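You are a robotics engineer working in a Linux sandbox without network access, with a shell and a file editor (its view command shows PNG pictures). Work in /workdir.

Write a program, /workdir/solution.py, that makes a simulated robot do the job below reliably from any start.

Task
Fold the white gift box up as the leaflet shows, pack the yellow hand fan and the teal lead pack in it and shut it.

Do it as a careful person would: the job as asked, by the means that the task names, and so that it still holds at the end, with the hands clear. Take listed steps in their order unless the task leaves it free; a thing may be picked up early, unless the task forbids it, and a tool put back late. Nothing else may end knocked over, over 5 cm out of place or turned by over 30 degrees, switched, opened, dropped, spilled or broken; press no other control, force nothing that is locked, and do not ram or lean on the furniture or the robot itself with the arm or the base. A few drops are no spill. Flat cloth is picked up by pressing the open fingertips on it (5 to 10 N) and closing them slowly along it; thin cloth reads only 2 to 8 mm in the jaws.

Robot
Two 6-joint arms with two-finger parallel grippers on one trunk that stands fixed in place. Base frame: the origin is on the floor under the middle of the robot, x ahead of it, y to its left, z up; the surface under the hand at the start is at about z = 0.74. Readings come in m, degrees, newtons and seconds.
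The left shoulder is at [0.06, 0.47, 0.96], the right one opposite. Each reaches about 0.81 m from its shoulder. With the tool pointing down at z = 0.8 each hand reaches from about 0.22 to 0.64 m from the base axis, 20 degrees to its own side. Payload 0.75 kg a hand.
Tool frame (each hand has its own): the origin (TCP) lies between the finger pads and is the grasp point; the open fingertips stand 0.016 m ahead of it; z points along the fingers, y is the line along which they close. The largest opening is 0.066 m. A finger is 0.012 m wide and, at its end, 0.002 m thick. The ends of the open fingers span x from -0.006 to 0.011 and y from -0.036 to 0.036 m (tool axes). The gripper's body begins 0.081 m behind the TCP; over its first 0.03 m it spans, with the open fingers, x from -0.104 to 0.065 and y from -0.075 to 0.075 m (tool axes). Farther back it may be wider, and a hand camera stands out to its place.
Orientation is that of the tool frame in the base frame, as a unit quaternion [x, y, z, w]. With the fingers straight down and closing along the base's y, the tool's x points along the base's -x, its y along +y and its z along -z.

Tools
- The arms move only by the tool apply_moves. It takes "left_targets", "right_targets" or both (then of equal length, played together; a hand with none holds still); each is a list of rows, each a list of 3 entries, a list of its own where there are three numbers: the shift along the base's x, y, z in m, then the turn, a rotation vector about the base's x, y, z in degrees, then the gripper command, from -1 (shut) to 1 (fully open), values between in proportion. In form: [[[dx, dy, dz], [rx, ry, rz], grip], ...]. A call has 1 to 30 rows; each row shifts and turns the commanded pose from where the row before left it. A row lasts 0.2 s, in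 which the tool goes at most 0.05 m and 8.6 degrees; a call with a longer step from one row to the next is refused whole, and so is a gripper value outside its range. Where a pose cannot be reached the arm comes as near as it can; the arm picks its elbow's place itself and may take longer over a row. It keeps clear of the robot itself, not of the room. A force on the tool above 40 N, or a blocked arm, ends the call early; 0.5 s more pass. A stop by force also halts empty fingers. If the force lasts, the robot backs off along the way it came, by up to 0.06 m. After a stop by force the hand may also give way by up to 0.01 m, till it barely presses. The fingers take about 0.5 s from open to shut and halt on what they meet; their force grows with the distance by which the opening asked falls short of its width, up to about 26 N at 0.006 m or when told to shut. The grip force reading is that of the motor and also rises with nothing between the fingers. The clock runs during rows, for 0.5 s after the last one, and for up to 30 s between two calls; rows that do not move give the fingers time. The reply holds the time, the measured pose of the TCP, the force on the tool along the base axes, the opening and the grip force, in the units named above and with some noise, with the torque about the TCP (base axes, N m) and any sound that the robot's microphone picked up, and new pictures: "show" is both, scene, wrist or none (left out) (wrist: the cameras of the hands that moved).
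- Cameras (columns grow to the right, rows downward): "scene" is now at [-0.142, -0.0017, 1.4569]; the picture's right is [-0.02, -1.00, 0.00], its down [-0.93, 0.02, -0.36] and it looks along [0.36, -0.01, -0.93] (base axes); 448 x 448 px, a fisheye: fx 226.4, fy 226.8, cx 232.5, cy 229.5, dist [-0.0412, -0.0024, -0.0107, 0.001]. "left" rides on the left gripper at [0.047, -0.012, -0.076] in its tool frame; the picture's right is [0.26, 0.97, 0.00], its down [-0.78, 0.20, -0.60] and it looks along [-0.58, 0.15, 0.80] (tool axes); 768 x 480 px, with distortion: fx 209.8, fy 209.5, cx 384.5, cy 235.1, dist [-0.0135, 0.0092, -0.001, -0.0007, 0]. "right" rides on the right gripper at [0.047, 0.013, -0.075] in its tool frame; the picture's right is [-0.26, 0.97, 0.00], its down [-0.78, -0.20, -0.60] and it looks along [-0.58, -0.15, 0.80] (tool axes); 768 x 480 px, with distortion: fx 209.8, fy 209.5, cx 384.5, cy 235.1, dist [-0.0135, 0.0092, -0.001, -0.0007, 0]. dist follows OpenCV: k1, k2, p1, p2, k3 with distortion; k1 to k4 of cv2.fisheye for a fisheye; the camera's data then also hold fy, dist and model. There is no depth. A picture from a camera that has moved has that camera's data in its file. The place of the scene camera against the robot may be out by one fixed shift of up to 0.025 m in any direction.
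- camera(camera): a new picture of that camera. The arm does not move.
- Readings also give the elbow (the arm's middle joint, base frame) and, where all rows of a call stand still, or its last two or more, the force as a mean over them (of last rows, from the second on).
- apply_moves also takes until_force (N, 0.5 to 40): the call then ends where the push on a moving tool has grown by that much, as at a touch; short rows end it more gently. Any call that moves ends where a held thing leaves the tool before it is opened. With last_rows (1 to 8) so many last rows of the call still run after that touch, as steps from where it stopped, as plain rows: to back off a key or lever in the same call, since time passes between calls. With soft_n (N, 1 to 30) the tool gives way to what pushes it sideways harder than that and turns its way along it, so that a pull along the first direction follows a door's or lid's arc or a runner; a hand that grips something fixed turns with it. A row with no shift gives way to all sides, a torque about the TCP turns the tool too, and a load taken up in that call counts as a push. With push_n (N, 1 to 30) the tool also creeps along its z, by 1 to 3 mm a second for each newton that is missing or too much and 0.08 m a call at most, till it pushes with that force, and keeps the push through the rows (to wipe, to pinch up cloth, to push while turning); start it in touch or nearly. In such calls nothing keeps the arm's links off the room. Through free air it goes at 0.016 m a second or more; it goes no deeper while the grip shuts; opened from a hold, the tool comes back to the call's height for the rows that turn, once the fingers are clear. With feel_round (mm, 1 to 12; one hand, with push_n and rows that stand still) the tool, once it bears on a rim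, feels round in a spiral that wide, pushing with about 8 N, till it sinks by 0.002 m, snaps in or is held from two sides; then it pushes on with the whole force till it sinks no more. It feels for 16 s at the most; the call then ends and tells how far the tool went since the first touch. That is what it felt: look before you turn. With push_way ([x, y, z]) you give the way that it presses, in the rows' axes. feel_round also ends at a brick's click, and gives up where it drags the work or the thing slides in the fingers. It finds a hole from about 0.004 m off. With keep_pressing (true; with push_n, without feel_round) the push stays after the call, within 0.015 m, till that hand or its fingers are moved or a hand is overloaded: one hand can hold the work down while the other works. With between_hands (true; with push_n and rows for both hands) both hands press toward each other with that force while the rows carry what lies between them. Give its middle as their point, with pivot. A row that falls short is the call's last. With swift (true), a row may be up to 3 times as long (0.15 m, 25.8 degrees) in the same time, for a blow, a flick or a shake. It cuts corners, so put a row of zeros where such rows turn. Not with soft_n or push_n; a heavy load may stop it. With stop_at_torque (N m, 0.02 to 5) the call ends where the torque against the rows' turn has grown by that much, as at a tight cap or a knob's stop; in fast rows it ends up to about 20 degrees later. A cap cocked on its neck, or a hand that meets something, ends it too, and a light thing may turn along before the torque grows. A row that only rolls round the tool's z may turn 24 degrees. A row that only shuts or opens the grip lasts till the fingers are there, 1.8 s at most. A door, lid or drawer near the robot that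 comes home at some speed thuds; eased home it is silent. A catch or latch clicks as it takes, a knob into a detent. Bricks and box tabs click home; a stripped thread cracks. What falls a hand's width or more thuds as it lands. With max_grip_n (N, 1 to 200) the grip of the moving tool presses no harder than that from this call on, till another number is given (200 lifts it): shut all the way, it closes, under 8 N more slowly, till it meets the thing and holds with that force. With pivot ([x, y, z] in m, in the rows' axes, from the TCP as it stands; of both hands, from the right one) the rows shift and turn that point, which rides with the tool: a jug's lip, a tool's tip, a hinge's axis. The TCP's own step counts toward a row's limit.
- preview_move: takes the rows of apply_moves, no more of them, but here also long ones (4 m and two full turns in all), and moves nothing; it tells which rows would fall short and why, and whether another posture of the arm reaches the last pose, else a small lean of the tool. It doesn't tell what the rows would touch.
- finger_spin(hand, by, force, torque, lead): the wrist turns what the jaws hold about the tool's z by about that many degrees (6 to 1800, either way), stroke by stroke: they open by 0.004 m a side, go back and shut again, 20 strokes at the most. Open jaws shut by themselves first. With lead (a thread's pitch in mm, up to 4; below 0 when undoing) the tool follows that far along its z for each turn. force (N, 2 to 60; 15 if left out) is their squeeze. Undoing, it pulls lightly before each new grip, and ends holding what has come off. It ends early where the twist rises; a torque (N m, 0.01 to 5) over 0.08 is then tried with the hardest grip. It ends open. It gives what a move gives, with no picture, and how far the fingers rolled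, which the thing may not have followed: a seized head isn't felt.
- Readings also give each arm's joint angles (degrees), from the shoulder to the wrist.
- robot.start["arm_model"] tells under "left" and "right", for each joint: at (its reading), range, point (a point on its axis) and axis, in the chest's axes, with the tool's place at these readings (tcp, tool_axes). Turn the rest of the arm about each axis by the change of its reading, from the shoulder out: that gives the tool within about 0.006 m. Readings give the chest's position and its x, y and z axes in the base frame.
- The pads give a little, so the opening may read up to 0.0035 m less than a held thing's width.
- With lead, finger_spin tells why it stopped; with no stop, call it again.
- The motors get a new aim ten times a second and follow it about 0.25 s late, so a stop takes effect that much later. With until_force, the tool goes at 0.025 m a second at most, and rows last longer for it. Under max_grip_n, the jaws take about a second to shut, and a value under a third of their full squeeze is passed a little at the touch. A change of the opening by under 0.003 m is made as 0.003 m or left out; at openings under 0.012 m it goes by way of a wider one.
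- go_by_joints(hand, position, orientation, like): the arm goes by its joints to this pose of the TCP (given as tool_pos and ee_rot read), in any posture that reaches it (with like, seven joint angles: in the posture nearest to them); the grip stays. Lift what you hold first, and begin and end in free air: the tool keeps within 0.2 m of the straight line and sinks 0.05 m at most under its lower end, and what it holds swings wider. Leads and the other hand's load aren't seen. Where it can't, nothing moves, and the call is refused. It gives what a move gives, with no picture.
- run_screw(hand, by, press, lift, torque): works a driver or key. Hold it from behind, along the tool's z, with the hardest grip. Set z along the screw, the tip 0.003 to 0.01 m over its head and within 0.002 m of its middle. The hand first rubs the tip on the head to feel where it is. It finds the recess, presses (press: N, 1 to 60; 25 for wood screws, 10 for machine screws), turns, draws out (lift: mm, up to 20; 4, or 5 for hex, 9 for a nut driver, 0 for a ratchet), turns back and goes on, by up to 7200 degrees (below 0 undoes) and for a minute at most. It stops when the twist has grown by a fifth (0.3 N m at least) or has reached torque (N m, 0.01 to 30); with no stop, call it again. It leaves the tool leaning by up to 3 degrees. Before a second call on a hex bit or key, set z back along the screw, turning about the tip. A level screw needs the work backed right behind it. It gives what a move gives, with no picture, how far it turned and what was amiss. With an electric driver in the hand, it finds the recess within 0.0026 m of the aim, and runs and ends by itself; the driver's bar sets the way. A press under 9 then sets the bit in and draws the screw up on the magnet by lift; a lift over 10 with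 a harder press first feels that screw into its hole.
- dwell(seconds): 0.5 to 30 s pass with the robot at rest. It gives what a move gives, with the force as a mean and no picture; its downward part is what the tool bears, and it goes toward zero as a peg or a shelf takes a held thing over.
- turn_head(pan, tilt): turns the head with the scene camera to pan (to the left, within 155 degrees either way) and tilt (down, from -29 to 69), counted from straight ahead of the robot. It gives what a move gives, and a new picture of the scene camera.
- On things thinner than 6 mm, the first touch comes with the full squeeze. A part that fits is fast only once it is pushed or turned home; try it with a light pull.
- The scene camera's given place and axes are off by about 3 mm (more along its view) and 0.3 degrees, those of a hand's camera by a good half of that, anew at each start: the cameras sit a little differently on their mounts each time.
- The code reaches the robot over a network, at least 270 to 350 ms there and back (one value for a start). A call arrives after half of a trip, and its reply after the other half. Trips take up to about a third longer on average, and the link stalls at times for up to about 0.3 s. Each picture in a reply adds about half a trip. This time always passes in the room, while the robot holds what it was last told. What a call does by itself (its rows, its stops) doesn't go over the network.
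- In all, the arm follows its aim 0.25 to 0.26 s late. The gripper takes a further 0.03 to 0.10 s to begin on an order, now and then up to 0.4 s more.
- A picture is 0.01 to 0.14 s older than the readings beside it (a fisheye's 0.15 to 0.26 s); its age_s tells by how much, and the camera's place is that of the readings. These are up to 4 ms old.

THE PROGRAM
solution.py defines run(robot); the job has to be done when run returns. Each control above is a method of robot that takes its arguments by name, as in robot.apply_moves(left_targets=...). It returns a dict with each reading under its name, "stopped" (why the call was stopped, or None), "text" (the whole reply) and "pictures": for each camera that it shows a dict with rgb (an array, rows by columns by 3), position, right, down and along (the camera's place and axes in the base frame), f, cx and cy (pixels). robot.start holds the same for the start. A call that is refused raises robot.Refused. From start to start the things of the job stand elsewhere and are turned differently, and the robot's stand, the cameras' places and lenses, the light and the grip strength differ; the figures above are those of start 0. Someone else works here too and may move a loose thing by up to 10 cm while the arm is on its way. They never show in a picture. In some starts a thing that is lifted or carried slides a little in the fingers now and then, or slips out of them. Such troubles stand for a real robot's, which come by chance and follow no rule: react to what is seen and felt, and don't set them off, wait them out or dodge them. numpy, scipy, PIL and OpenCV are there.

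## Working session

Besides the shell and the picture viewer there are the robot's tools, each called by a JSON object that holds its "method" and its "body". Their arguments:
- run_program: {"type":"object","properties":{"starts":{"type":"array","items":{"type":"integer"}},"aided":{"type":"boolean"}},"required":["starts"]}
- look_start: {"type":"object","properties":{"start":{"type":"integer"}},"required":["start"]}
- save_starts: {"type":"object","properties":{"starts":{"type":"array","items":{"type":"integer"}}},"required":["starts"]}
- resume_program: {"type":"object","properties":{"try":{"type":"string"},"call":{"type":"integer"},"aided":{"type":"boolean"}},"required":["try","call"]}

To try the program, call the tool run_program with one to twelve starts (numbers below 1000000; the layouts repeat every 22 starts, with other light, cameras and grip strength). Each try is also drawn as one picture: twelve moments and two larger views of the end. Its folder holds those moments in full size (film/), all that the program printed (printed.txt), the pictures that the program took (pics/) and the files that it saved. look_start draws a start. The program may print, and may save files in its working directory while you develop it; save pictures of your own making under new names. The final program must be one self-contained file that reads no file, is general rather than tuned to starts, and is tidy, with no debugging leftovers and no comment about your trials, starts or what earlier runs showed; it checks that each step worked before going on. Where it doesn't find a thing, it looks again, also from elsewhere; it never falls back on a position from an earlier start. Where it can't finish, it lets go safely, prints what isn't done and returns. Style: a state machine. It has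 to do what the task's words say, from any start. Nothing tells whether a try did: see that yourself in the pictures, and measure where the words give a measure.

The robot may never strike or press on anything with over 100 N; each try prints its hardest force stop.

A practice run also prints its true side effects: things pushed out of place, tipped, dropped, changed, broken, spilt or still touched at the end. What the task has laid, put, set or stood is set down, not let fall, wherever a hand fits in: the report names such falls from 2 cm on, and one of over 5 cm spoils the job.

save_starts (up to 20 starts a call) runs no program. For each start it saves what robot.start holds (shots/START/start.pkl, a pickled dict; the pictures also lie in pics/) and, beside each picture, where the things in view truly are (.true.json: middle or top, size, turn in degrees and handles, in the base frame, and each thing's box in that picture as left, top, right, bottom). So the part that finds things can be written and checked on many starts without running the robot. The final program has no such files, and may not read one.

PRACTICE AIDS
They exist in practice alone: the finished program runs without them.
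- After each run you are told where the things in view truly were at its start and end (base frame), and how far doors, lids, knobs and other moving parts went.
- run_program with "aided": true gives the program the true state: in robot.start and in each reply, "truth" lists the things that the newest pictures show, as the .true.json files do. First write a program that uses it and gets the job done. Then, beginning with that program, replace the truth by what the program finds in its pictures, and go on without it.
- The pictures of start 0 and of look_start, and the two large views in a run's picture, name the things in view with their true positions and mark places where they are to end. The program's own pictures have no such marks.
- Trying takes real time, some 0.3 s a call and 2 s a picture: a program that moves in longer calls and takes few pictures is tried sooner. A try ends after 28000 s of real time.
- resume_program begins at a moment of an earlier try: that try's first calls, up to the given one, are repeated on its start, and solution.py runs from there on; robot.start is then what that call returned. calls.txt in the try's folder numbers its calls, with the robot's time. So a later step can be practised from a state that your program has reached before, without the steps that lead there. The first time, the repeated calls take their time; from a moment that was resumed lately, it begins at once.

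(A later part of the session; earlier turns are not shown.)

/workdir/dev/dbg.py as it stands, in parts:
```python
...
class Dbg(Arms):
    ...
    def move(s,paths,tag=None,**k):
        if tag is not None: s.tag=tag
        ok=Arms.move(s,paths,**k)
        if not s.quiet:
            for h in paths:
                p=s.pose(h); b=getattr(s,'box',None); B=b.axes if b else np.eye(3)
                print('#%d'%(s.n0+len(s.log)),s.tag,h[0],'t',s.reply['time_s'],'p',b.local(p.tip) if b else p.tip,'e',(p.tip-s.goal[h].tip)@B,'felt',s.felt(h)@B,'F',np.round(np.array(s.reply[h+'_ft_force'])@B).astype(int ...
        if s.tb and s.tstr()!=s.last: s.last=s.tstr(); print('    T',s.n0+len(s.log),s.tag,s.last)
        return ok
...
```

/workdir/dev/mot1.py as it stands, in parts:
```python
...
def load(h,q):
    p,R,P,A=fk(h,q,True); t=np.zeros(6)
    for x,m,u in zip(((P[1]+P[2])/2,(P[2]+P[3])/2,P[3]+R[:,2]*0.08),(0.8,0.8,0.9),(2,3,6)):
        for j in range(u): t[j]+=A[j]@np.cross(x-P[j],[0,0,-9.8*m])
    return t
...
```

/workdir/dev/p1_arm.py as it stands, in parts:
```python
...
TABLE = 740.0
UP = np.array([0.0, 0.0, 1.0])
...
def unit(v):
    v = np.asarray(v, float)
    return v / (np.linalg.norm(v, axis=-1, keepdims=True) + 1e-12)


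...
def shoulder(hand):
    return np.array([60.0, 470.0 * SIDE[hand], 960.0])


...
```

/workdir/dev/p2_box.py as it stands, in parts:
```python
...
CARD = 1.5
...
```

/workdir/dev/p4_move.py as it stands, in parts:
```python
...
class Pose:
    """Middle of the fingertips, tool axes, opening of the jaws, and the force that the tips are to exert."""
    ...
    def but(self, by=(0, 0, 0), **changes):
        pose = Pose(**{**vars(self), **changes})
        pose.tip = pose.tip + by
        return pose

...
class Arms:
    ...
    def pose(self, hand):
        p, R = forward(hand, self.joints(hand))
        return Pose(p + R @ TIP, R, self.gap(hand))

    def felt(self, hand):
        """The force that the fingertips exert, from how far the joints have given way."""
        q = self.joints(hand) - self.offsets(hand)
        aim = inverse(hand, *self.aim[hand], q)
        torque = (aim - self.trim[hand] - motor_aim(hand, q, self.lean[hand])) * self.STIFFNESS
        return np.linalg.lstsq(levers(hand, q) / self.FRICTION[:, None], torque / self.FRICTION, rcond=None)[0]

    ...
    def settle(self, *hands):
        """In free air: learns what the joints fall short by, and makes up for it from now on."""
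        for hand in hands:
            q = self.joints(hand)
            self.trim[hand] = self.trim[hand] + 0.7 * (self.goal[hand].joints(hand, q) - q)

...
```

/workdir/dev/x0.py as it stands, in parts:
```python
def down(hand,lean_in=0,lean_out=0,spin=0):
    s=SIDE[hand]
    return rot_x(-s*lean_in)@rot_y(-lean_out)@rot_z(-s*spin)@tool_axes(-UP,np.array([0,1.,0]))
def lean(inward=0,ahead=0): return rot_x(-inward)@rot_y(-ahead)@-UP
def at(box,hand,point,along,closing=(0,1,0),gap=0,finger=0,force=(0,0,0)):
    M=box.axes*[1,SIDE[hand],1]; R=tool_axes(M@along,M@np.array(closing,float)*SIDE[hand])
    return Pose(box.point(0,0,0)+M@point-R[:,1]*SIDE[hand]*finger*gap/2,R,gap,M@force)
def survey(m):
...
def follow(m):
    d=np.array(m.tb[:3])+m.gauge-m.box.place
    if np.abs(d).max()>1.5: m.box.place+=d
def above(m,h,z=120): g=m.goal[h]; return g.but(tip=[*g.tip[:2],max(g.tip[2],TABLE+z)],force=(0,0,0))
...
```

{"method": "run_program", "body": {"starts": [18,5,6], "aided": true}}

```text
start 18: the program ran to its end; ended at 89 s after 34 calls; force stops 1, the hardest at 40 N; side effects: gift box is still touched; picture: runs/017_start18/film.png
truly, at the start (base frame, m): white gift box middle [0.287, -0.013, 0.741], turned -96.0 degrees; yellow hand fan middle [0.45, 0.432, 0.774], turned -149.0 degrees; white gift box inside top [0.291, -0.013, 0.742], turned -96.0 degrees; teal lead pack middle [0.424, -0.341, 0.751], turned 107.0 degrees; white gift box left back ear middle [0.392, 0.116, 0.741], turned to 0.0 degrees (shut 90.0, open 0.0); white gift box left wall top middle [0.31, 0.182, 0.741], turned to 0.0 degrees (shut 90.0, open 0.0); white gift box left inner wall middle [0.314, 0.221, 0.741], turned to 0.0 degrees (shut 90.0,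 open 0.0); white gift box left outer wall middle [0.305, 0.142, 0.741], turned to -0.0 degrees (shut 90.0, open 0.0); white gift box left lid wing middle [0.483, 0.104, 0.741], turned to 0.0 degrees (shut 90.0, open 0.0); white gift box left front ear middle [0.215, 0.136, 0.741], turned to -0.0 degrees (shut 90.0, open 0.0); white gift box right back ear middle [0.36, -0.162, 0.741], turned to 0.0 degrees (shut 90.0, open 0.0); white gift box right outer wall middle [0.27, -0.168, 0.741], turned to -0.0 degrees (shut 90.0, open 0.0); white gift box back wall middle [0.378, -0.023, 0.741], turned to -0.0 degrees (shut 90.0, open 0.0); white gift box right wall top middle [0.265, -0.207, 0.741], turned to 0.0 degrees (shut 90.0, open 0.0); white gift box right inner wall middle [0.261, -0.246, 0.741], turned to 0.0 degrees (shut 90.0, open 0.0); white gift box right lid wing middle [0.452, -0.171, 0.741], turned to 0.0 degrees (shut 90.0, open 0.0)
truly, at the end (base frame, m): white gift box middle [0.287, -0.016, 0.741], turned -96.0 degrees; yellow hand fan middle [0.45, 0.432, 0.774], turned -149.0 degrees; white gift box inside top [0.291, -0.017, 0.742], turned -96.0 degrees; teal lead pack middle [0.424, -0.341, 0.751], turned 107.0 degrees; white gift box back wall middle [0.377, -0.026, 0.741], turned to -0.0 degrees (shut 90.0, open 0.0); white gift box front wall middle [0.197, -0.006, 0.741], turned to 0.2 degrees (shut 90.0, open 0.0); white gift box right outer wall middle [0.27, -0.171, 0.741], turned to 0.0 degrees (shut 90.0, open 0.0); white gift box left outer wall middle [0.304, 0.139, 0.741], turned to 0.3 degrees (shut 90.0, open 0.0); white gift box right back ear middle [0.36, -0.165, 0.741], turned to 0.1 degrees (shut 90.0, open 0.0); white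 gift box left wall top middle [0.308, 0.178, 0.741], turned to -0.1 degrees (shut 90.0, open 0.0); white gift box left back ear middle [0.391, 0.113, 0.741], turned to 0.2 degrees (shut 90.0, open 0.0); white gift box left front ear middle [0.213, 0.132, 0.741], turned to 0.1 degrees (shut 90.0, open 0.0); white gift box right wall top middle [0.265, -0.211, 0.741], turned to -0.0 degrees (shut 90.0, open 0.0); white gift box lid middle [0.467, -0.036, 0.741], turned to 0.0 degrees (shut 90.0, open 0.0); white gift box left inner wall middle [0.313, 0.217, 0.741], turned to -0.4 degrees (shut 90.0, open 0.0); white gift box right inner wall middle [0.261, -0.25, 0.741], turned to -0.0 degrees (shut 90.0, open 0.0)
truly, parts that move: white gift box left back ear turns from 90 (shut) to 0 (open) degrees: 0 at the start, 0 to 0.2 on the way, 0.2 at the end; white gift box left wall top turns from 90 (shut) to 0 (open) degrees: 0 at the start, -0.1 to 9.1 on the way, -0.1 at the end; white gift box left inner wall turns from 90 (shut) to 0 (open) degrees: 0 at the start, -0.5 to 12.5 on the way, -0.4 at the end; white gift box left outer wall turns from 90 (shut) to 0 (open) degrees: -0 at the start, -0 to 0.4 on the way, 0.3 at the end; white gift box left lid wing turns from 90 (shut) to 0 (open) degrees: 0 at the start, 0 to 0.1 on the way, 0.1 at the end; white gift box left front ear turns from 90 (shut) to 0 (open) degrees: -0 at the start, -0 to 0.1 on the way, 0.1 at the end; white gift box right back ear turns from 90 (shut) to 0 (open) degrees: 0 at the start, 0 to 0.1 on the way, 0.1 at the end; white gift box right outer wall turns from 90 (shut) to 0 (open) degrees: -0 at the start, -0 to 0.1 on the way, 0 at the end
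    T 4  (287, -13, -6.0, 0) 
box [290.4 -16.7  -6.4] 1606
    T 12 rise25 (287, -14, -6.0, 0) li=12 lt=9
    T 13 release (287, -14, -6.0, 0) 
  !! stopped in row 4 (right hand): the force on the tool passed its limit at 40 N (the readings are from after the stop); the commanded pose is now the measured one []
    T 16 rise85 (287, -15, -6.0, 0) 
    T 17 release (287, -16, -6.0, 0) 
#18 in l t 48.4 p [  3.4 231.6  40.2] e [ 3.4 -1.7  4.1] felt [ 0.9 -1.  -3. ] F [-4  2  4] w36.2
#19 pinch l t 50.3 p [  4.  230.6  39. ] e [ 4.  -2.8  2.9] felt [-0.2  0.8  0.1] F [-3  1  3] w0.0
#20 lift20 l t 52.1 p [  4.7 218.8  73.2] e [ 4.7 -2.4  2.9] felt [ 1.4 -1.5 -3. ] F [ 0  0 -4] w0.0
#21 lift50 l t 54.5 p [  3.9 178.9 114.6] e [ 3.9 -2.7  3.9] felt [ 0.6 -0.9 -2.8] F [-5  4  0] w0.0
#22 lift90 l t 57.1 p [  2.7 106.3 133.2] e [ 2.7 -2.8  3.4] felt [-0.3  0.7 -5.3] F [-5  7  0] w0.0
#23 ease l t 60.0 p [  5.  179.  110.1] e [ 5.  -4.2  5.4] felt [ 1.1 -1.3 -3. ] F [ 6 -6 -1] w0.0
#24 regrip l t 64.2 p [  4.7 233.6  79.1] e [ 4.7 -2.4  3.9] felt [ 0.9 -0.8 -2.8] F [-4  2  3] w65.9
#25 roll122 l t 67.9 p [  5.4 149.2  95.4] e [ 5.4 -4.   4.5] felt [ 0.7 -0.8 -1.7] F [-5  3  1] w65.9
#26 roll160 l t 70.6 p [  5.1 110.3  80.2] e [ 5.1 -3.6  3.5] felt [ 0.9 -1.5 -2.7] F [-4  5  3] w65.9
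#27 roll185 l t 72.7 p [ 4.8 99.7 64.4] e [ 4.8 -3.   4.2] felt [ 0.3 -0.8 -1.7] F [-4  4  2] w65.9
#28 roll205 l t 74.8 p [  3.2 102.9  54.6] e [ 3.2 -3.2  3.4] felt [ 0.  -0.2 -0.7] F [-5  5  2] w61.8
#29 roll228 l t 76.9 p [  4.2 106.4  46.7] e [ 4.2 -2.4  3.6] felt [ 0.2 -0.8 -6.6] F [-4  6  1] w48.1
#30 roll250 l t 78.8 p [  4.1 108.9  39.5] e [ 4.1 -2.6  4.1] felt [ 0.3 -0.7 -9.9] F [-3  6  1] w28.1
#31 roll263 l t 80.6 p [  3.8 111.5  36.3] e [ 3.8 -2.6  3.7] felt [  0.7  -1.1 -13.1] F [-4  7  1] w14.0
#32 roll270 l t 82.3 p [  4.6 111.2  37.2] e [ 4.6 -4.8  5.3] felt [  0.7  -0.9 -16.6] F [ 4 -5 -3] w5.9
#33 squeeze l t 84.2 p [  4.3 111.7  37.5] e [ 4.3 -4.3  5.6] felt [  0.9  -1.2 -17.1] F [ 2 -3 -5] w4.1
#34 release l t 88.9 p [  4.9 112.3 117.8] e [ 4.9 -3.7  5.9] felt [  1.7  -2.2 -22.2] F [-1  1 -4] w50.0
real 65.5087080001831

start 5: the program ran to its end; ended at 39 s after 13 calls; force stops 1, the hardest at 40 N; side effects: none; picture: runs/017_start5/film.png
truly, at the start (base frame, m): white gift box middle [0.341, 0.078, 0.741], turned -114.0 degrees; yellow hand fan middle [0.553, 0.484, 0.774], turned 107.0 degrees; white gift box inside top [0.344, 0.076, 0.742], turned -114.0 degrees; teal lead pack middle [0.51, -0.275, 0.751], turned -106.0 degrees; white gift box right back ear middle [0.366, -0.086, 0.741], turned to 0.0 degrees (shut 90.0, open 0.0); white gift box right outer wall middle [0.278, -0.065, 0.741], turned to -0.0 degrees (shut 90.0, open 0.0); white gift box right wall top middle [0.262, -0.101, 0.741], turned to 0.0 degrees (shut 90.0, open 0.0); white gift box right inner wall middle [0.246, -0.137, 0.741], turned to 0.0 degrees (shut 90.0, open 0.0); white gift box right lid wing middle [0.45, -0.122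, 0.741], turned to 0.0 degrees (shut 90.0, open 0.0); white gift box back wall middle [0.424, 0.041, 0.741], turned to -0.0 degrees (shut 90.0, open 0.0); white gift box right front ear middle [0.203, -0.014, 0.741], turned to -0.0 degrees (shut 90.0, open 0.0); white gift box lid middle [0.506, 0.005, 0.741], turned to -0.0 degrees (shut 90.0, open 0.0); white gift box front wall middle [0.258, 0.114, 0.741], turned to -0.0 degrees (shut 90.0, open 0.0); white gift box tuck flap middle [0.586, -0.03, 0.741], turned to -0.0 degrees (shut 90.0, open 0.0); white gift box left back ear middle [0.479, 0.17, 0.741], turned to 0.0 degrees (shut 90.0, open 0.0); white gift box left lid wing middle [0.562, 0.131, 0.741], turned to 0.0 degrees (shut 90.0, open 0.0)
truly, at the end (base frame, m): white gift box middle [0.348, 0.049, 0.741], turned -110.0 degrees; yellow hand fan middle [0.553, 0.484, 0.774], turned 107.0 degrees; white gift box inside top [0.352, 0.047, 0.742], turned -110.0 degrees; teal lead pack middle [0.51, -0.275, 0.751], turned -106.0 degrees; white gift box right back ear middle [0.385, -0.113, 0.741], turned to 0.0 degrees (shut 90.0, open 0.0); white gift box left outer wall middle [0.401, 0.196, 0.741], turned to 0.0 degrees (shut 90.0, open 0.0); white gift box right outer wall middle [0.295, -0.098, 0.741], turned to 0.0 degrees (shut 90.0, open 0.0); white gift box right wall top middle [0.282, -0.136, 0.741], turned to -0.0 degrees (shut 90.0, open 0.0); white gift box right lid wing middle [0.472, -0.142, 0.741], turned to 0.2 degrees (shut 90.0, open 0.0); white gift box left front ear middle [0.311, 0.21, 0.741], turned to 0.0 degrees (shut 90.0, open 0.0); white gift box left back ear middle [0.479, 0.15, 0.741], turned to 0.1 degrees (shut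 90.0, open 0.0); white gift box front wall middle [0.263, 0.079, 0.741], turned to 0.2 degrees (shut 90.0, open 0.0); white gift box left wall top middle [0.414, 0.233, 0.741], turned to 0.0 degrees (shut 90.0, open 0.0); white gift box right inner wall middle [0.269, -0.173, 0.741], turned to -0.0 degrees (shut 90.0, open 0.0); white gift box back wall middle [0.434, 0.018, 0.741], turned to -0.0 degrees (shut 90.0, open 0.0); white gift box left inner wall middle [0.427, 0.27, 0.741], turned to -0.0 degrees (shut 90.0, open 0.0)
truly, parts that move: white gift box right back ear turns from 90 (shut) to 0 (open) degrees: 0 at the start, 0 to 0.1 on the way, 0 at the end; white gift box right outer wall turns from 90 (shut) to 0 (open) degrees: -0 at the start, -0 to 0.1 on the way, 0 at the end; white gift box right wall top turns from 90 (shut) to 0 (open) degrees: 0 at the start, 0 to 0 on the way, -0 at the end; white gift box right inner wall turns from 90 (shut) to 0 (open) degrees: 0 at the start, -0.1 to 0 on the way, -0 at the end; white gift box right lid wing turns from 90 (shut) to 0 (open) degrees: 0 at the start, 0 to 0.2 on the way, 0.2 at the end; white gift box back wall turns from 90 (shut) to 0 (open) degrees: -0 at the start, -0 to -0 on the way, -0 at the end; white gift box right front ear turns from 90 (shut) to 0 (open) degrees: -0 at the start, -0 to 0.2 on the way, 0.2 at the end; white gift box lid turns from 90 (shut) to 0 (open) degrees: -0 at the start, -0 to -0 on the way, -0 at the end
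    T 4  (341, 78, -24.0, 0) 
box [349.1  79.9 -23.9] 1769
#8 drag l t 24.9 p [ 0.6 85.8 10.2] e [0.6 0.8 0.7] felt [ 0.2 -0.3 -0.7] F [ 3 -1  3] w0.0
#8 drag r t 24.9 p [ -1.  -84.1   9.1] e [-1.   0.9 -0.4] felt [ 0.2  2.2 -7.9] F [0 0 2] w0.0
#9 drag l t 26.8 p [ 0.1 85.5  0.9] e [ 0.1  0.5 -0.6] felt [-1.   0.5 -5.4] F [ 6 -4 20] w0.0
#9 drag r t 26.8 p [ -1.7 -84.1   1.3] e [-1.7  0.9 -0.2] felt [  0.2  -0.8 -12.2] F [ 0  9 14] w0.0
  !! stopped in row 10 (left hand): the force on the tool passed its limit at 40 N (the readings are from after the stop); the commanded pose is now the measured one []
#10 drag l t 29.6 p [16.7 53.2  1. ] e [0. 0. 0.] felt [-0.1  0.1 -2.2] F [ 5 -4  2] w0.0
#10 drag r t 29.6 p [  57.5 -129.8    1.4] e [0. 0. 0.] felt [-0.3 -0.7 -3.1] F [ 0 -8  4] w0.0
    T 10 drag (348, 56, -21.0, 0) 
est [360.1  27.1 -10.8]
#11 drag l t 32.6 p [-1.7 70.   1.2] e [ 2.  13.7 -0.3] felt [-1.1 -0.7 -2.7] F [-6  9  7] w0.3
#11 drag r t 32.6 p [  23.  -111.5    1.7] e [-4.8 -0.7  0.2] felt [ 0.2 -0.9 -5.2] F [ 4  7 -4] w0.0
    T 11 drag (348, 49, -20.0, 0) 
est [367.5   4.1  -2.5]
#12 drag l t 34.9 p [-7.9 83.   1.2] e [-4.   4.1 -0.3] felt [ 0.1 -1.7 -5.3] F [-6 10  7] w0.3
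#12 drag r t 34.9 p [  3.  -94.4   1.7] e [-0.1 -3.6  0.2] felt [ 0.3 -0.5 -6.7] F [ 4  5 -4] w0.0
est [365.6  -2.2   1.6]
#13 drag l t 38.2 p [  6.2 122.1 121.1] e [ 5.  -2.9  9.6] felt [ 0.6 -1.4 -4.3] F [ 6 -8 -2] w66.0
#13 drag r t 38.2 p [   3.3 -113.   121.8] e [ 4.5 12.  10.3] felt [ 0.2 -0.2 -8.3] F [ 7  8 -3] w66.0
seen [381.5 -14.6  -2.2] 27
real 29.93827533721924

start 6: the program ran to its end; ended at 35 s after 12 calls; force stops 0; side effects: none; picture: runs/017_start6/film.png
truly, at the start (base frame, m): white gift box middle [0.259, 0.034, 0.741], turned -104.0 degrees; yellow hand fan middle [0.428, 0.422, 0.774], turned 74.0 degrees; white gift box inside top [0.263, 0.033, 0.742], turned -104.0 degrees; teal lead pack middle [0.42, -0.283, 0.751], turned 80.0 degrees; white gift box left back ear middle [0.379, 0.149, 0.741], turned to 0.0 degrees (shut 90.0, open 0.0); white gift box right back ear middle [0.313, -0.123, 0.741], turned to 0.0 degrees (shut 90.0, open 0.0); white gift box back wall middle [0.348, 0.012, 0.741], turned to -0.0 degrees (shut 90.0, open 0.0); white gift box right lid wing middle [0.402, -0.143, 0.741], turned to 0.0 degrees (shut 90.0, open 0.0); white gift box left lid wing middle [0.468, 0.126, 0.741], turned to 0.0 degrees (shut 90.0, open 0.0); white gift box left wall top middle [0.305, 0.224, 0.741], turned to 0.0 degrees (shut 90.0, open 0.0); white gift box lid middle [0.435, -0.009, 0.741], turned to -0.0 degrees (shut 90.0, open 0.0); white gift box left inner wall middle [0.315, 0.262, 0.741], turned to 0.0 degrees (shut 90.0, open 0.0); white gift box left outer wall middle [0.296, 0.186, 0.741], turned to -0.0 degrees (shut 90.0, open 0.0); white gift box right outer wall middle [0.222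, -0.118, 0.741], turned to -0.0 degrees (shut 90.0, open 0.0); white gift box right wall top middle [0.213, -0.156, 0.741], turned to 0.0 degrees (shut 90.0, open 0.0); white gift box tuck flap middle [0.519, -0.029, 0.741], turned to -0.0 degrees (shut 90.0, open 0.0)
truly, at the end (base frame, m): white gift box middle [0.262, 0.03, 0.741], turned -102.0 degrees; yellow hand fan middle [0.428, 0.422, 0.774], turned 74.0 degrees; white gift box inside top [0.266, 0.03, 0.742], turned -102.0 degrees; teal lead pack middle [0.42, -0.283, 0.751], turned 80.0 degrees; white gift box right back ear middle [0.32, -0.125, 0.741], turned to 0.1 degrees (shut 90.0, open 0.0); white gift box left outer wall middle [0.296, 0.183, 0.741], turned to 0.0 degrees (shut 90.0, open 0.0); white gift box right outer wall middle [0.229, -0.122, 0.741], turned to 0.1 degrees (shut 90.0, open 0.0); white gift box right wall top middle [0.22, -0.161, 0.741], turned to -0.1 degrees (shut 90.0, open 0.0); white gift box left wall top middle [0.304, 0.222, 0.741], turned to -0.0 degrees (shut 90.0, open 0.0); white gift box left back ear middle [0.38, 0.148, 0.741], turned to 0.0 degrees (shut 90.0, open 0.0); white gift box left front ear middle [0.205, 0.186, 0.741], turned to 0.0 degrees (shut 90.0, open 0.0); white gift box right inner wall middle [0.212, -0.199, 0.741], turned to -0.1 degrees (shut 90.0, open 0.0); white gift box right lid wing middle [0.409, -0.143, 0.741], turned to 0.0 degrees (shut 90.0, open 0.0); white gift box left inner wall middle [0.313, 0.26, 0.741], turned to -0.0 degrees (shut 90.0, open 0.0); white gift box back wall middle [0.351, 0.011, 0.741], turned to 0.0 degrees (shut 90.0, open 0.0); white gift box front wall middle [0.174, 0.05, 0.741], turned to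 0.2 degrees (shut 90.0, open 0.0)
truly, parts that move: white gift box left back ear turns from 90 (shut) to 0 (open) degrees: 0 at the start, 0 to 0 on the way, 0 at the end; white gift box right back ear turns from 90 (shut) to 0 (open) degrees: 0 at the start, 0 to 0.1 on the way, 0.1 at the end; white gift box back wall turns from 90 (shut) to 0 (open) degrees: -0 at the start, -0 to -0 on the way, 0 at the end; white gift box right lid wing turns from 90 (shut) to 0 (open) degrees: 0 at the start, 0 to 0 on the way, 0 at the end; white gift box left lid wing turns from 90 (shut) to 0 (open) degrees: 0 at the start, 0 to 0 on the way, 0 at the end; white gift box left wall top turns from 90 (shut) to 0 (open) degrees: 0 at the start, 0 to 0 on the way, -0 at the end; white gift box lid turns from 90 (shut) to 0 (open) degrees: -0 at the start, -0 to -0 on the way, -0 at the end; white gift box left inner wall turns from 90 (shut) to 0 (open) degrees: 0 at the start, 0 to 0 on the way, -0 at the end
    T 4  (259, 34, -14.0, 0) 
box [264.9  30.3 -13.9] 1491
#8 drag l t 23.8 p [ 0.5 83.9 10.8] e [ 0.5 -1.1  1.3] felt [-0.2  0.4  4.1] F [ 3 -1  4] w0.0
#8 drag r t 23.8 p [ -0.2 -83.4   9.2] e [-0.2  1.6 -0.3] felt [ 0.1  0.7 -7.3] F [1 2 3] w0.0
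#9 drag l t 25.6 p [-1.3 85.2  0.1] e [-1.3  0.2 -1.4] felt [-0.6  1.1 -3.8] F [ 4 -5 17] w0.0
#9 drag r t 25.6 p [ -1.4 -85.7   0.9] e [-1.4 -0.7 -0.6] felt [-0.  -1.2 -5.2] F [ 0  4 13] w0.0
#10 drag l t 28.0 p [ 7.8 71.8 -0.1] e [-3.5 12.7 -1.6] felt [ 1.8 -3.  -8.7] F [-11  17  24] w0.0
#10 drag r t 28.0 p [  41.8 -108.6    1. ] e [-10.3  -2.7  -0.5] felt [ 1.7 -0.6  4.9] F [-11  -7  14] w0.0
    T 10 drag (262, 31, -12.0, 0) 
est [280.   10.3  -3.3]
#11 drag l t 30.6 p [-1.3 83.5 -0.1] e [-1.1  5.  -1.6] felt [ 0.7 -2.8 -8.8] F [-5 15 18] w0.0
#11 drag r t 30.6 p [  6.7 -95.1   1.2] e [-2.6 -3.9 -0.3] felt [ 1.8 -1.5  8. ] F [-9  0 15] w0.0
    T 11 drag (262, 30, -12.0, 0) 
est [283.7   4.6  -0.7]
#12 drag l t 34.0 p [ -0.1 123.  111. ] e [ 0.3 -2.  -0.5] felt [ 0.1 -0.1 -3.1] F [ 5 -7 -3] w65.8
#12 drag r t 34.0 p [   0.8 -124.   111.6] e [0.4 1.  0.1] felt [-0.5 -1.2  5.4] F [ 5  8 -3] w66.0
seen [261.3  31.2 -12.7] 295
real 25.836907148361206
```

```bash
cd /workdir && cat > dev/x5.py <<'E'
def body(m):
    b=survey(m); h='left'; m.quiet=True
    m.move({'right':Pose([330,-330,960],down('right',0,0,45),66)})
    sgn=1
    V=[(0,0,0,8,(0,1,0)),(0,20,0,8,(0,1,0)),(25,0,0,8,(0,1,0)),(0,0,40,8,(0,1,0)),(0,15,40,8,(0,1,0)),(25,0,0,8,(1,0,0)),(25,0,40,8,(1,0,0)),(25,0,0,3,(1,0,0)),(40,0,0,8,(1,0,0))]
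    for li,la,gap,N,c in V:
        follow(m)
        P=at(b,h,[0,20,CARD],lean(li,la),c,gap)
        m.move({h:[above(m,h,30),P.but([0,0,30]),P.but([0,0,8])]},tag='app'); m.settle(h)
        m.move({h:[P,P.but(force=[0,0,-N])]},step=4,show='wrist')
        r=(P.tip-shoulder(h))*[1,1,0]; d=np.cross(UP,unit(r))*sgn; sgn=-sgn
        p0=m.pose(h).tip; b0=np.array(m.tb[:2]); out=[]
        for k in(1,2,3):
            m.move({h:m.goal[h].but(d*15)},step=5,rest=1)
            out.append('tip %.1f box %.1f z %.1f felt %.1f/%.1f F%d'%((m.pose(h).tip-p0)@d,(np.array(m.tb[:2])-b0)@d[:2],m.pose(h).tip[2]-TABLE,m.felt(h)@d,m.felt(h)[2],m.reply[h+'_ft_force'][2]))
        print(li,la,gap,N,c,' | '.join(out))
        m.move({h:[m.pose(h).but(gap=gap),m.pose(h).but([0,0,20],gap=gap)]},step=10)
E
sed -i "s/if s.tb and s.tstr()!=s.last:/if s.tb and s.tstr()!=s.last and not getattr(s,'mute',0):/" dev/dbg.py; sed -i 's/b=survey(m); h=.left.; m.quiet=True/b=survey(m); h="left"; m.quiet=m.mute=True/' dev/x5.py
./mk p1_arm.py p2_box.py p3_see.py p4_move.py dbg.py x0.py x5.py
python3 - <<'E'
import json,glob,numpy as np
for s in range(22):
    T={}
    for f in glob.glob(f'shots/{s}/pics/*.true.json'):
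        for t in json.load(open(f))['things']: T[t['name']]=t
    b=T['white gift box']; 
    def p(n): 
        t=T.get(n); return (round(t['centre'][0]*1000),round(t['centre'][1]*1000),round(t['yaw'])) if t else None
    print(s,(round(b['centre'][0]*1000),round(b['centre'][1]*1000),round(b['yaw']+90)),p('yellow hand fan'),p('teal lead pack'))
E
```

```text
0 (365, -142, -29) (522, 285, -55) (353, -448, 29)
1 (305, -15, -31) (439, 250, 139) (326, -320, -145)
2 (312, 18, 4) (448, 446, -15) (440, -285, -155)
3 (331, 29, -7) (549, 343, 13) (421, -259, 108)
4 (338, -105, 30) (510, 328, 47) (312, -442, -11)
5 (341, 78, -24) (553, 484, 107) (510, -275, -106)
6 (259, 34, -14) (428, 422, 74) (420, -283, 80)
7 (337, 9, -9) (540, 305, -92) (391, -346, -88)
8 (296, -35, -16) (388, 401, 90) (542, -295, -152)
9 (299, -58, -15) (451, 248, -67) (295, -485, -116)
10 (323, 2, -30) (339, 397, 154) (363, -354, -33)
11 (291, 80, 13) (433, 377, 113) (486, -211, 34)
12 (318, 58, -6) (437, 383, 13) (570, -195, 61)
13 (332, -47, 0) (507, 245, -12) (480, -331, 77)
14 (254, 22, 5) (250, 371, 147) (374, -389, -11)
15 (297, -46, 2) (504, 304, -79) (413, -484, 146)
16 (283, -63, -4) (380, 341, -58) (405, -329, -14)
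17 (281, 18, -10) (514, 338, -45) (490, -234, 69)
18 (287, -13, -6) (450, 432, -149) (424, -341, 107)
19 (329, -56, 24) (431, 339, 126) (320, -406, 152)
20 (282, -70, -24) (406, 406, -71) (278, -391, -70)
21 (286, -5, -23) (312, 425, 110) (352, -410, -48)
```

{"method": "run_program", "body": {"starts": [2], "aided": true}}

```text
start 2: the program ran to its end; ended at 120 s after 62 calls; force stops 0; side effects: none; picture: runs/018_start2/film.png
truly, at the start (base frame, m): white gift box middle [0.312, 0.018, 0.741], turned -86.0 degrees; yellow hand fan middle [0.448, 0.446, 0.774], turned -15.0 degrees; white gift box inside top [0.316, 0.018, 0.742], turned -86.0 degrees; teal lead pack middle [0.44, -0.285, 0.751], turned -155.0 degrees; white gift box left back ear middle [0.393, 0.163, 0.741], turned to 0.0 degrees (shut 90.0, open 0.0); white gift box left lid wing middle [0.484, 0.167, 0.741], turned to 0.0 degrees (shut 90.0, open 0.0); white gift box left inner wall middle [0.298, 0.253, 0.741], turned to 0.0 degrees (shut 90.0, open 0.0); white gift box right outer wall middle [0.322, -0.138, 0.741], turned to -0.0 degrees (shut 90.0, open 0.0); white gift box right back ear middle [0.41, -0.116, 0.741], turned to 0.0 degrees (shut 90.0, open 0.0); white gift box left wall top middle [0.3, 0.214, 0.741], turned to 0.0 degrees (shut 90.0, open 0.0); white gift box back wall middle [0.403, 0.024, 0.741], turned to -0.0 degrees (shut 90.0, open 0.0); white gift box right wall top middle [0.324, -0.177, 0.741], turned to 0.0 degrees (shut 90.0, open 0.0); white gift box left outer wall middle [0.303, 0.174, 0.741], turned to -0.0 degrees (shut 90.0, open 0.0); white gift box right front ear middle [0.232, -0.127, 0.741], turned to -0.0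 degrees (shut 90.0, open 0.0); white gift box front wall middle [0.222, 0.013, 0.741], turned to -0.0 degrees (shut 90.0, open 0.0); white gift box right inner wall middle [0.327, -0.216, 0.741], turned to 0.0 degrees (shut 90.0, open 0.0)
truly, at the end (base frame, m): white gift box middle [0.311, 0.016, 0.741], turned -87.0 degrees; yellow hand fan middle [0.448, 0.446, 0.774], turned -15.0 degrees; white gift box inside top [0.315, 0.016, 0.742], turned -87.0 degrees; teal lead pack middle [0.44, -0.285, 0.751], turned -155.0 degrees; white gift box back wall middle [0.402, 0.022, 0.741], turned to 0.0 degrees (shut 90.0, open 0.0); white gift box left outer wall middle [0.302, 0.172, 0.741], turned to 0.0 degrees (shut 90.0, open 0.0); white gift box front wall middle [0.221, 0.011, 0.741], turned to 0.1 degrees (shut 90.0, open 0.0); white gift box left front ear middle [0.214, 0.15, 0.741], turned to 0.0 degrees (shut 90.0, open 0.0); white gift box left wall top middle [0.3, 0.211, 0.741], turned to -0.0 degrees (shut 90.0, open 0.0); white gift box lid middle [0.492, 0.027, 0.741], turned to -0.0 degrees (shut 90.0, open 0.0); white gift box left lid wing middle [0.484, 0.165, 0.741], turned to 0.0 degrees (shut 90.0, open 0.0); white gift box left inner wall middle [0.297, 0.251, 0.741], turned to -0.0 degrees (shut 90.0, open 0.0); white gift box right back ear middle [0.409, -0.118, 0.741], turned to 0.0 degrees (shut 90.0, open 0.0); white gift box right outer wall middle [0.321, -0.14, 0.741], turned to 0.0 degrees (shut 90.0, open 0.0); white gift box right front ear middle [0.231, -0.129, 0.741], turned to 0.0 degrees (shut 90.0, open 0.0); white gift box right wall top middle [0.323, -0.179, 0.741], turned to -0.0 degrees (shut 90.0, open 0.0)
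truly, parts that move: white gift box left back ear turns from 90 (shut) to 0 (open) degrees: 0 at the start, 0 to 0.1 on the way, 0 at the end; white gift box left lid wing turns from 90 (shut) to 0 (open) degrees: 0 at the start, 0 to 0 on the way, 0 at the end; white gift box left inner wall turns from 90 (shut) to 0 (open) degrees: 0 at the start, 0 to 0 on the way, -0 at the end; white gift box right outer wall turns from 90 (shut) to 0 (open) degrees: -0 at the start, -0 to 0.1 on the way, 0 at the end; white gift box right back ear turns from 90 (shut) to 0 (open) degrees: 0 at the start, 0 to 0 on the way, 0 at the end; white gift box left wall top turns from 90 (shut) to 0 (open) degrees: 0 at the start, 0 to 0 on the way, -0 at the end; white gift box back wall turns from 90 (shut) to 0 (open) degrees: -0 at the start, -0 to -0 on the way, 0 at the end; white gift box right wall top turns from 90 (shut) to 0 (open) degrees: 0 at the start, 0 to 0 on the way, -0 at the end
    T 4  (312, 18, 4.0, 0) 
box [315.5  15.9   3.3] 1762
0 0 0 8 (0, 1, 0) tip 0.2 box 0.0 z 2.4 felt 1.4/-7.2 F14 | tip 11.6 box 2.2 z 2.4 felt 1.8/-5.4 F13 | tip 29.4 box 4.0 z 2.3 felt 1.5/-9.2 F13
0 20 0 8 (0, 1, 0) tip 3.9 box 0.0 z 4.7 felt 2.1/2.2 F13 | tip 16.4 box 0.9 z 4.8 felt 2.6/3.6 F14 | tip 31.2 box 1.7 z 4.8 felt 2.5/3.3 F16
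25 0 0 8 (0, 1, 0) tip 2.9 box 0.0 z 2.7 felt 1.9/2.4 F12 | tip 14.7 box 0.0 z 2.2 felt 2.4/4.4 F14 | tip 29.4 box 0.0 z 2.6 felt 2.5/4.2 F15
0 0 40 8 (0, 1, 0) tip 0.4 box 0.0 z 2.9 felt 1.5/-8.1 F17 | tip 15.6 box 1.4 z 2.6 felt 1.5/-11.9 F12 | tip 31.8 box 2.7 z 2.7 felt 1.4/-12.7 F10
0 15 40 8 (0, 1, 0) tip 3.4 box 0.0 z 4.4 felt 1.1/-1.9 F3 | tip 19.0 box 0.0 z 4.4 felt 1.0/-2.5 F4 | tip 33.8 box 1.4 z 4.3 felt 1.0/-1.8 F3
25 0 0 8 (1, 0, 0) tip 5.8 box 0.9 z 5.5 felt 1.2/-2.2 F2 | tip 22.7 box 3.1 z 5.5 felt 1.0/-3.4 F3 | tip 38.0 box 4.5 z 5.8 felt 1.0/-3.9 F3
25 0 40 8 (1, 0, 0) tip 4.2 box 0.0 z 5.1 felt 1.7/0.4 F14 | tip 13.9 box 0.9 z 5.2 felt 2.5/3.5 F15 | tip 28.7 box 2.7 z 5.2 felt 2.5/3.0 F16
25 0 0 3 (1, 0, 0) tip 9.8 box 1.4 z 5.4 felt 0.7/0.8 F3 | tip 25.1 box 2.7 z 5.5 felt 0.7/-0.0 F0 | tip 43.2 box 3.6 z 5.7 felt 0.1/2.5 F0
40 0 0 8 (1, 0, 0) tip 1.8 box 0.0 z 6.1 felt 2.1/-4.3 F15 | tip 12.9 box 0.9 z 6.4 felt 2.5/-6.2 F19 | tip 27.7 box 1.4 z 6.2 felt 2.6/-5.9 F17
real 100.54287624359131
```

```bash
cd /workdir
python3 - <<'E'
import pickle,numpy as np
for run,h in(('017_start18','right'),('016_start18','right'),('016_start2','left'),('017_start5','left')):
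    L=pickle.load(open(f'runs/{run}/log.pkl','rb')); print(run)
    for l in L[7:20]: print('  ',l['n'],l['tag'],l['r'][h+'_ft_force'],l['r'][h+'_moment'],np.round(l['r'][h+'_joint angles']),l['goal'][h]['force'].round())
E
cat dev/mot1.py | head -60
```

```text
017_start18
   8 hold [-0.8, -0.7, 2.3] [-0.17, 0.17, 0.16] [ 57.  34.   0. 106.  38.  20.  32.] [0. 0. 0.]
   9 hold [3.3, 11.2, 19.3] [0.51, -0.24, -0.32] [ 57.  35.   0. 106.  38.  19.  31.] [  0.   0. -20.]
   10 app [5.9, 13.9, 19.4] [0.2, 0.08, 0.0] [ 57.  35.   0. 106.  39.  18.  30.] [  0.   0. -20.]
   11 land [6.2, 12.7, 18.4] [0.24, 0.05, 0.02] [ 57.  35.   0. 106.  39.  18.  30.] [  0.   0. -20.]
   12 rise25 [4.3, 9.3, 22.0] [0.31, -0.01, -0.07] [ 57.  35.   0. 106.  39.  18.  30.] [  0.   0. -20.]
   13 release [5.5, 10.0, 21.4] [0.29, 0.01, -0.07] [ 57.  35.   0. 106.  39.  18.  30.] [  0.   0. -20.]
   14 app [4.1, 8.8, 19.4] [0.29, 0.0, -0.05] [ 57.  35.   0. 106.  39.  18.  30.] [  0.   0. -20.]
   15 land [4.1, 10.0, 17.6] [0.25, 0.06, -0.04] [ 57.  35.   0. 106.  39.  18.  30.] [  0.   0. -20.]
   16 rise85 [-0.8, -0.3, 2.3] [0.14, -0.15, -0.14] [ 57.  35.   0. 106.  39.  19.  30.] [  0.   0. -20.]
   17 release [-0.6, -0.4, 0.8] [0.09, -0.13, -0.12] [ 57.  35.   0. 106.  38.  19.  30.] [  0.   0. -20.]
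   18 in [-1.8, -1.2, 0.8] [0.07, -0.12, -0.1] [ 57.  35.   0. 106.  38.  19.  30.] [  0.   0. -20.]
   19 pinch [-0.7, -1.7, 0.5] [0.09, -0.1, -0.11] [ 57.  35.   0. 106.  38.  19.  30.] [  0.   0. -20.]
   20 lift20 [-1.1, -0.4, 0.3] [0.06, -0.06, -0.01] [ 57.  35.   0. 106.  38.  19.  30.] [  0.   0. -20.]
016_start18
   8 hold [0.4, 0.9, 3.5] [-0.09, 0.16, 0.12] [ 57.  34.   0. 106.  38.  20.  32.] [0. 0. 0.]
   9 hold [3.7, 10.3, 19.4] [0.54, -0.11, -0.21] [ 57.  35.   0. 106.  38.  19.  31.] [  0.   0. -20.]
   10 app [5.2, 12.2, 21.9] [0.21, 0.09, 0.02] [ 57.  35.   0. 106.  39.  19.  30.] [  0.   0. -20.]
   11 land [5.1, 10.3, 23.0] [0.31, 0.02, -0.03] [ 57.  35.   0. 106.  39.  19.  30.] [  0.   0. -20.]
   12 rise25 [3.5, 8.8, 23.5] [0.3, 0.07, -0.06] [ 57.  35.   0. 106.  39.  19.  30.] [  0.   0. -20.]
   13 release [4.1, 8.8, 22.4] [0.25, 0.05, -0.06] [ 57.  35.   0. 106.  39.  19.  30.] [  0.   0. -20.]
   14 app [3.7, 8.2, 22.6] [0.31, 0.09, -0.04] [ 57.  35.   0. 106.  39.  19.  30.] [  0.   0. -20.]
   15 land [4.5, 10.3, 19.7] [0.29, 0.09, -0.04] [ 57.  35.   0. 106.  39.  19.  30.] [  0.   0. -20.]
   16 rise85 [3.3, 8.2, 21.1] [0.24, 0.03, -0.06] [ 57.  35.   0. 106.  39.  19.  30.] [  0.   0. -20.]
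   17 rise85 [3.6, 7.4, 21.5] [0.3, 0.0, -0.05] [ 57.  35.   0. 106.  39.  19.  30.] [  0.   0. -20.]
   18 release [2.9, 6.1, 23.4] [0.3, -0.02, -0.09] [ 57.  35.   0. 106.  39.  19.  30.] [  0.   0. -20.]
   19 in [3.2, 6.1, 22.0] [0.3, -0.01, -0.08] [ 57.  35.   0. 106.  39.  19.  30.] [  0.   0. -20.]
   20 pinch [3.0, 7.4, 22.8] [0.25, 0.01, -0.05] [ 57.  35.   0. 106.  39.  19.  30.] [  0.   0. -20.]
016_start2
   8 hold [1.7, -0.8, 2.8] [0.17, 0.14, 0.01] [ 63.  36.   0. 100.  -9.  22.  72.] [0. 0. 0.]
   9 hold [2.2, -2.6, 21.1] [-0.54, -0.07, -0.03] [ 63.  37.   0. 100.  -9.  22.  74.] [  0.   0. -20.]
   10 app [3.4, -2.6, 22.7] [-0.5, -0.02, 0.0] [ 63.  37.   0. 100.  -9.  22.  74.] [  0.   0. -20.]
   11 land [2.7, -3.2, 20.6] [-0.39, -0.04, -0.02] [ 63.  37.   0. 100.  -9.  22.  74.] [  0.   0. -20.]
   12 rise25 [1.9, -0.1, 26.5] [-0.34, 0.03, 0.01] [ 63.  37.   0. 100.  -9.  22.  74.] [  0.   0. -20.]
   13 release [1.3, -1.6, 24.1] [-0.29, 0.06, 0.0] [ 63.  37.   0. 100.  -9.  22.  74.] [  0.   0. -20.]
   14 app [1.1, -1.0, 24.8] [-0.3, 0.04, 0.06] [ 63.  37.   0. 100.  -9.  22.  74.] [  0.   0. -20.]
   15 land [2.9, -4.2, 23.3] [-0.16, 0.07, 0.09] [ 63.  37.   0. 100.  -9.  22.  74.] [  0.   0. -20.]
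   16 rise85 [1.8, -1.6, 25.8] [-0.24, 0.11, 0.04] [ 63.  37.   0. 100.  -9.  22.  74.] [  0.   0. -20.]
   17 rise85 [1.9, -1.4, 26.2] [-0.2, 0.12, 0.02] [ 63.  37.   0. 100.  -9.  22.  74.] [  0.   0. -20.]
   18 release [2.3, -1.6, 25.5] [-0.2, 0.09, 0.03] [ 63.  37.   0. 100.  -9.  22.  74.] [  0.   0. -20.]
   19 in [2.2, -2.0, 25.7] [-0.2, 0.12, 0.03] [ 63.  37.   0. 100.  -9.  22.  74.] [  0.   0. -20.]
   20 pinch [1.9, -3.1, 25.5] [-0.21, 0.09, 0.02] [ 63.  37.   0. 100.  -9.  22.  74.] [  0.   0. -20.]
017_start5
   8 drag [2.0, -2.4, 3.2] [0.09, 0.11, -0.03] [40. 35.  0. 98. 12. 46.  9.] [0. 0. 0.]
   9 drag [3.9, -5.9, 19.5] [0.01, 0.33, 0.06] [40. 36.  0. 98. 12. 45.  8.] [  0.   0. -12.]
   10 drag [3.4, -5.4, 1.8] [-0.03, 0.06, -0.02] [45. 39.  0. 92.  8. 47. 34.] [  0.   0. -12.]
   11 drag [-3.8, 9.9, 6.8] [0.03, -0.04, 0.03] [47. 41.  0. 89.  7. 46. 43.] [ -0.   0. -12.]
   12 drag [-5.2, 9.8, 7.0] [-0.13, -0.09, 0.07] [48. 41.  0. 89.  8. 47. 43.] [ -1.  -1. -12.]
   13 drag [6.7, -7.5, -1.5] [-0.13, -0.12, 0.06] [45. 24.  0. 93.  7. 58. 44.] [0. 0. 0.]
import pickle,time
BAND=np.array([0.11,1.07,0.33,0.13,0.23,0.18])
def load(h,q):
    p,R,P,A=fk(h,q,True); t=np.zeros(6)
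    for x,m,u in zip(((P[1]+P[2])/2,(P[2]+P[3])/2,P[3]+R[:,2]*0.08),(0.8,0.8,0.9),(2,3,6)):
        for j in range(u): t[j]+=A[j]@np.cross(x-P[j],[0,0,-9.8*m])
    return t
def aim(h,q,lean):
    G=load(h,q); b=BAND.copy(); b[1]=0.15+0.14*abs(G[1])
    return q+b*lean-G*[0,0.19,0.13,0.6,0.3,0]
class M:
    def __init__(s,robot):
        s.robot=robot; s.r=robot.start; s.log=[]; s.cmd={}; s.g={}; s.des={}; s.lean={}; s.bias={}; s.quiet=False
        for h in HANDS: s.sync(h); s.g[h]=float(np.clip(s.r[h+'_width']/0.033-1,-1,1)); s.bias[h]=np.zeros(6)
        s.t0=time.time()
    def q(s,h): return np.array(s.r[h+'_joint angles'])[[0,1,3,4,5,6]]
    def pose(s,h): return np.array(s.r[h+'_tool_pos']),Rot.from_quat(s.r[h+'_ee_rot']).as_matrix()
    def sync(s,h): s.cmd[h]=s.pose(h); s.des[h]=s.pose(h); s.lean[h]=np.zeros(6)
    def jump(s,h,p,R):
        s.r=s.robot.go_by_joints(hand=h,position=list(map(float,p)),orientation=Rot.from_matrix(R).as_quat().tolist())
        s.cmd[h]=(np.array(p),R); s.des[h]=s.pose(h); s.lean[h]=np.clip((ik(h,np.array(p),R,s.q(h))-s.q(h))/BAND,-1,1); s.rec('jump')
    def go(s,left=None,right=None,v=0.025,w=6,still=1,tag='',learn=False,**kw):
        tg={h:t for h,t in(('left',left),('right',right)) if t is not None}
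        tg={h:(t if isinstance(t,list) else [t]) for h,t in tg.items()}
        rows={h:[] for h in tg}; cur={h:s.des[h] for h in tg}; q={h:ik(h,*cur[h],s.q(h)) for h in tg}
        for i in range(max(len(t) for t in tg.values())):
            d={}
            for h,t in tg.items():
                p,R,g=t[min(i,len(t)-1)]; p=np.array(p,float)
                d[h]=(p-cur[h][0],rv(R@cur[h][1].T),float(np.clip(g,-1,1))); s.g[h]=d[h][2]
            n=int(max(max(np.linalg.norm(a)/v,np.linalg.norm(b)/w) for a,b,g in d.values())-1e-6)+1
            for h,(a,b,g) in d.items():
                for k in range(1,n+1):
                    P=(cur[h][0]+a*k/n,mat(b*k/n)@cur[h][1]); qn=ik(h,*P,q[h]); assert qn is not None,('reach',h,P[0])
                    s.lean[h]=np.clip(s.lean[h]+(qn-q[h])/0.04,-1,1); q[h]=qn
                    C=fk(h,aim(h,qn,s.lean[h])+s.bias[h]); dp=C[0]-s.cmd[h][0]; dr=rv(C[1]@s.cmd[h][1].T)
                    f=min(1,0.049/(np.linalg.norm(dp)+1e-9),8.5/(np.linalg.norm(dr)+1e-9)); dp*=f; dr*=f
                    rows[h].append([dp.tolist(),dr.tolist(),g]); s.cmd[h]=(s.cmd[h][0]+dp,mat(dr)@s.cmd[h][1])
                cur[h]=P
        for h in tg: rows[h]+=[[[0,0,0],[0,0,0],s.g[h]]]*still; s.des[h]=cur[h]
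        N=len(rows[h]); show=kw.pop('show','none')
        for i in range(0,N,30):
            s.r=s.robot.apply_moves(**{h+'_targets':rows[h][i:i+30] for h in tg},show=show if i+30>=N else 'none',**kw)
            if s.r['stopped'] or 'out of reach' in s.r['text']: break
        if s.r['stopped'] or 'out of reach' in s.r['text']:
            print('STOP',s.r['stopped'],[l for l in s.r['text'].split('\n') if 'reach' in l])
            for h in tg: s.sync(h)
        for h in tg:
            p,R=s.pose(h)
            if not s.quiet: print(tag,h[0],'t',s.r['time_s'],'p',np.round(p*1000,1),'err',np.round((p-cur[h][0])*1000,1),'dq',np.round(s.q(h)-q[h],1),'F',np.round(s.r[h+'_ft_force']).astype(int),'w',s.r[h+'_width'])
            if learn and not s.r['stopped']: s.bias[h]+=learn*(q[h]-s.q(h))
        s.rec(tag); return s.r
    def rec(s,tag):
        s.log.append(dict(tag=tag,cmd=dict(s.cmd),des=dict(s.des),r=dict(s.r)))
        snd=[l for l in s.r['text'].split('\n') if 'sound' in l or 'click' in l or 'hear' in l]
        if snd: print('SOUND',snd)
        if s.r.get('truth'):
            a=s.angles()
            if a!=getattr(s,'last',None): print('   T',*a); s.last=a
    def things(s):
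```

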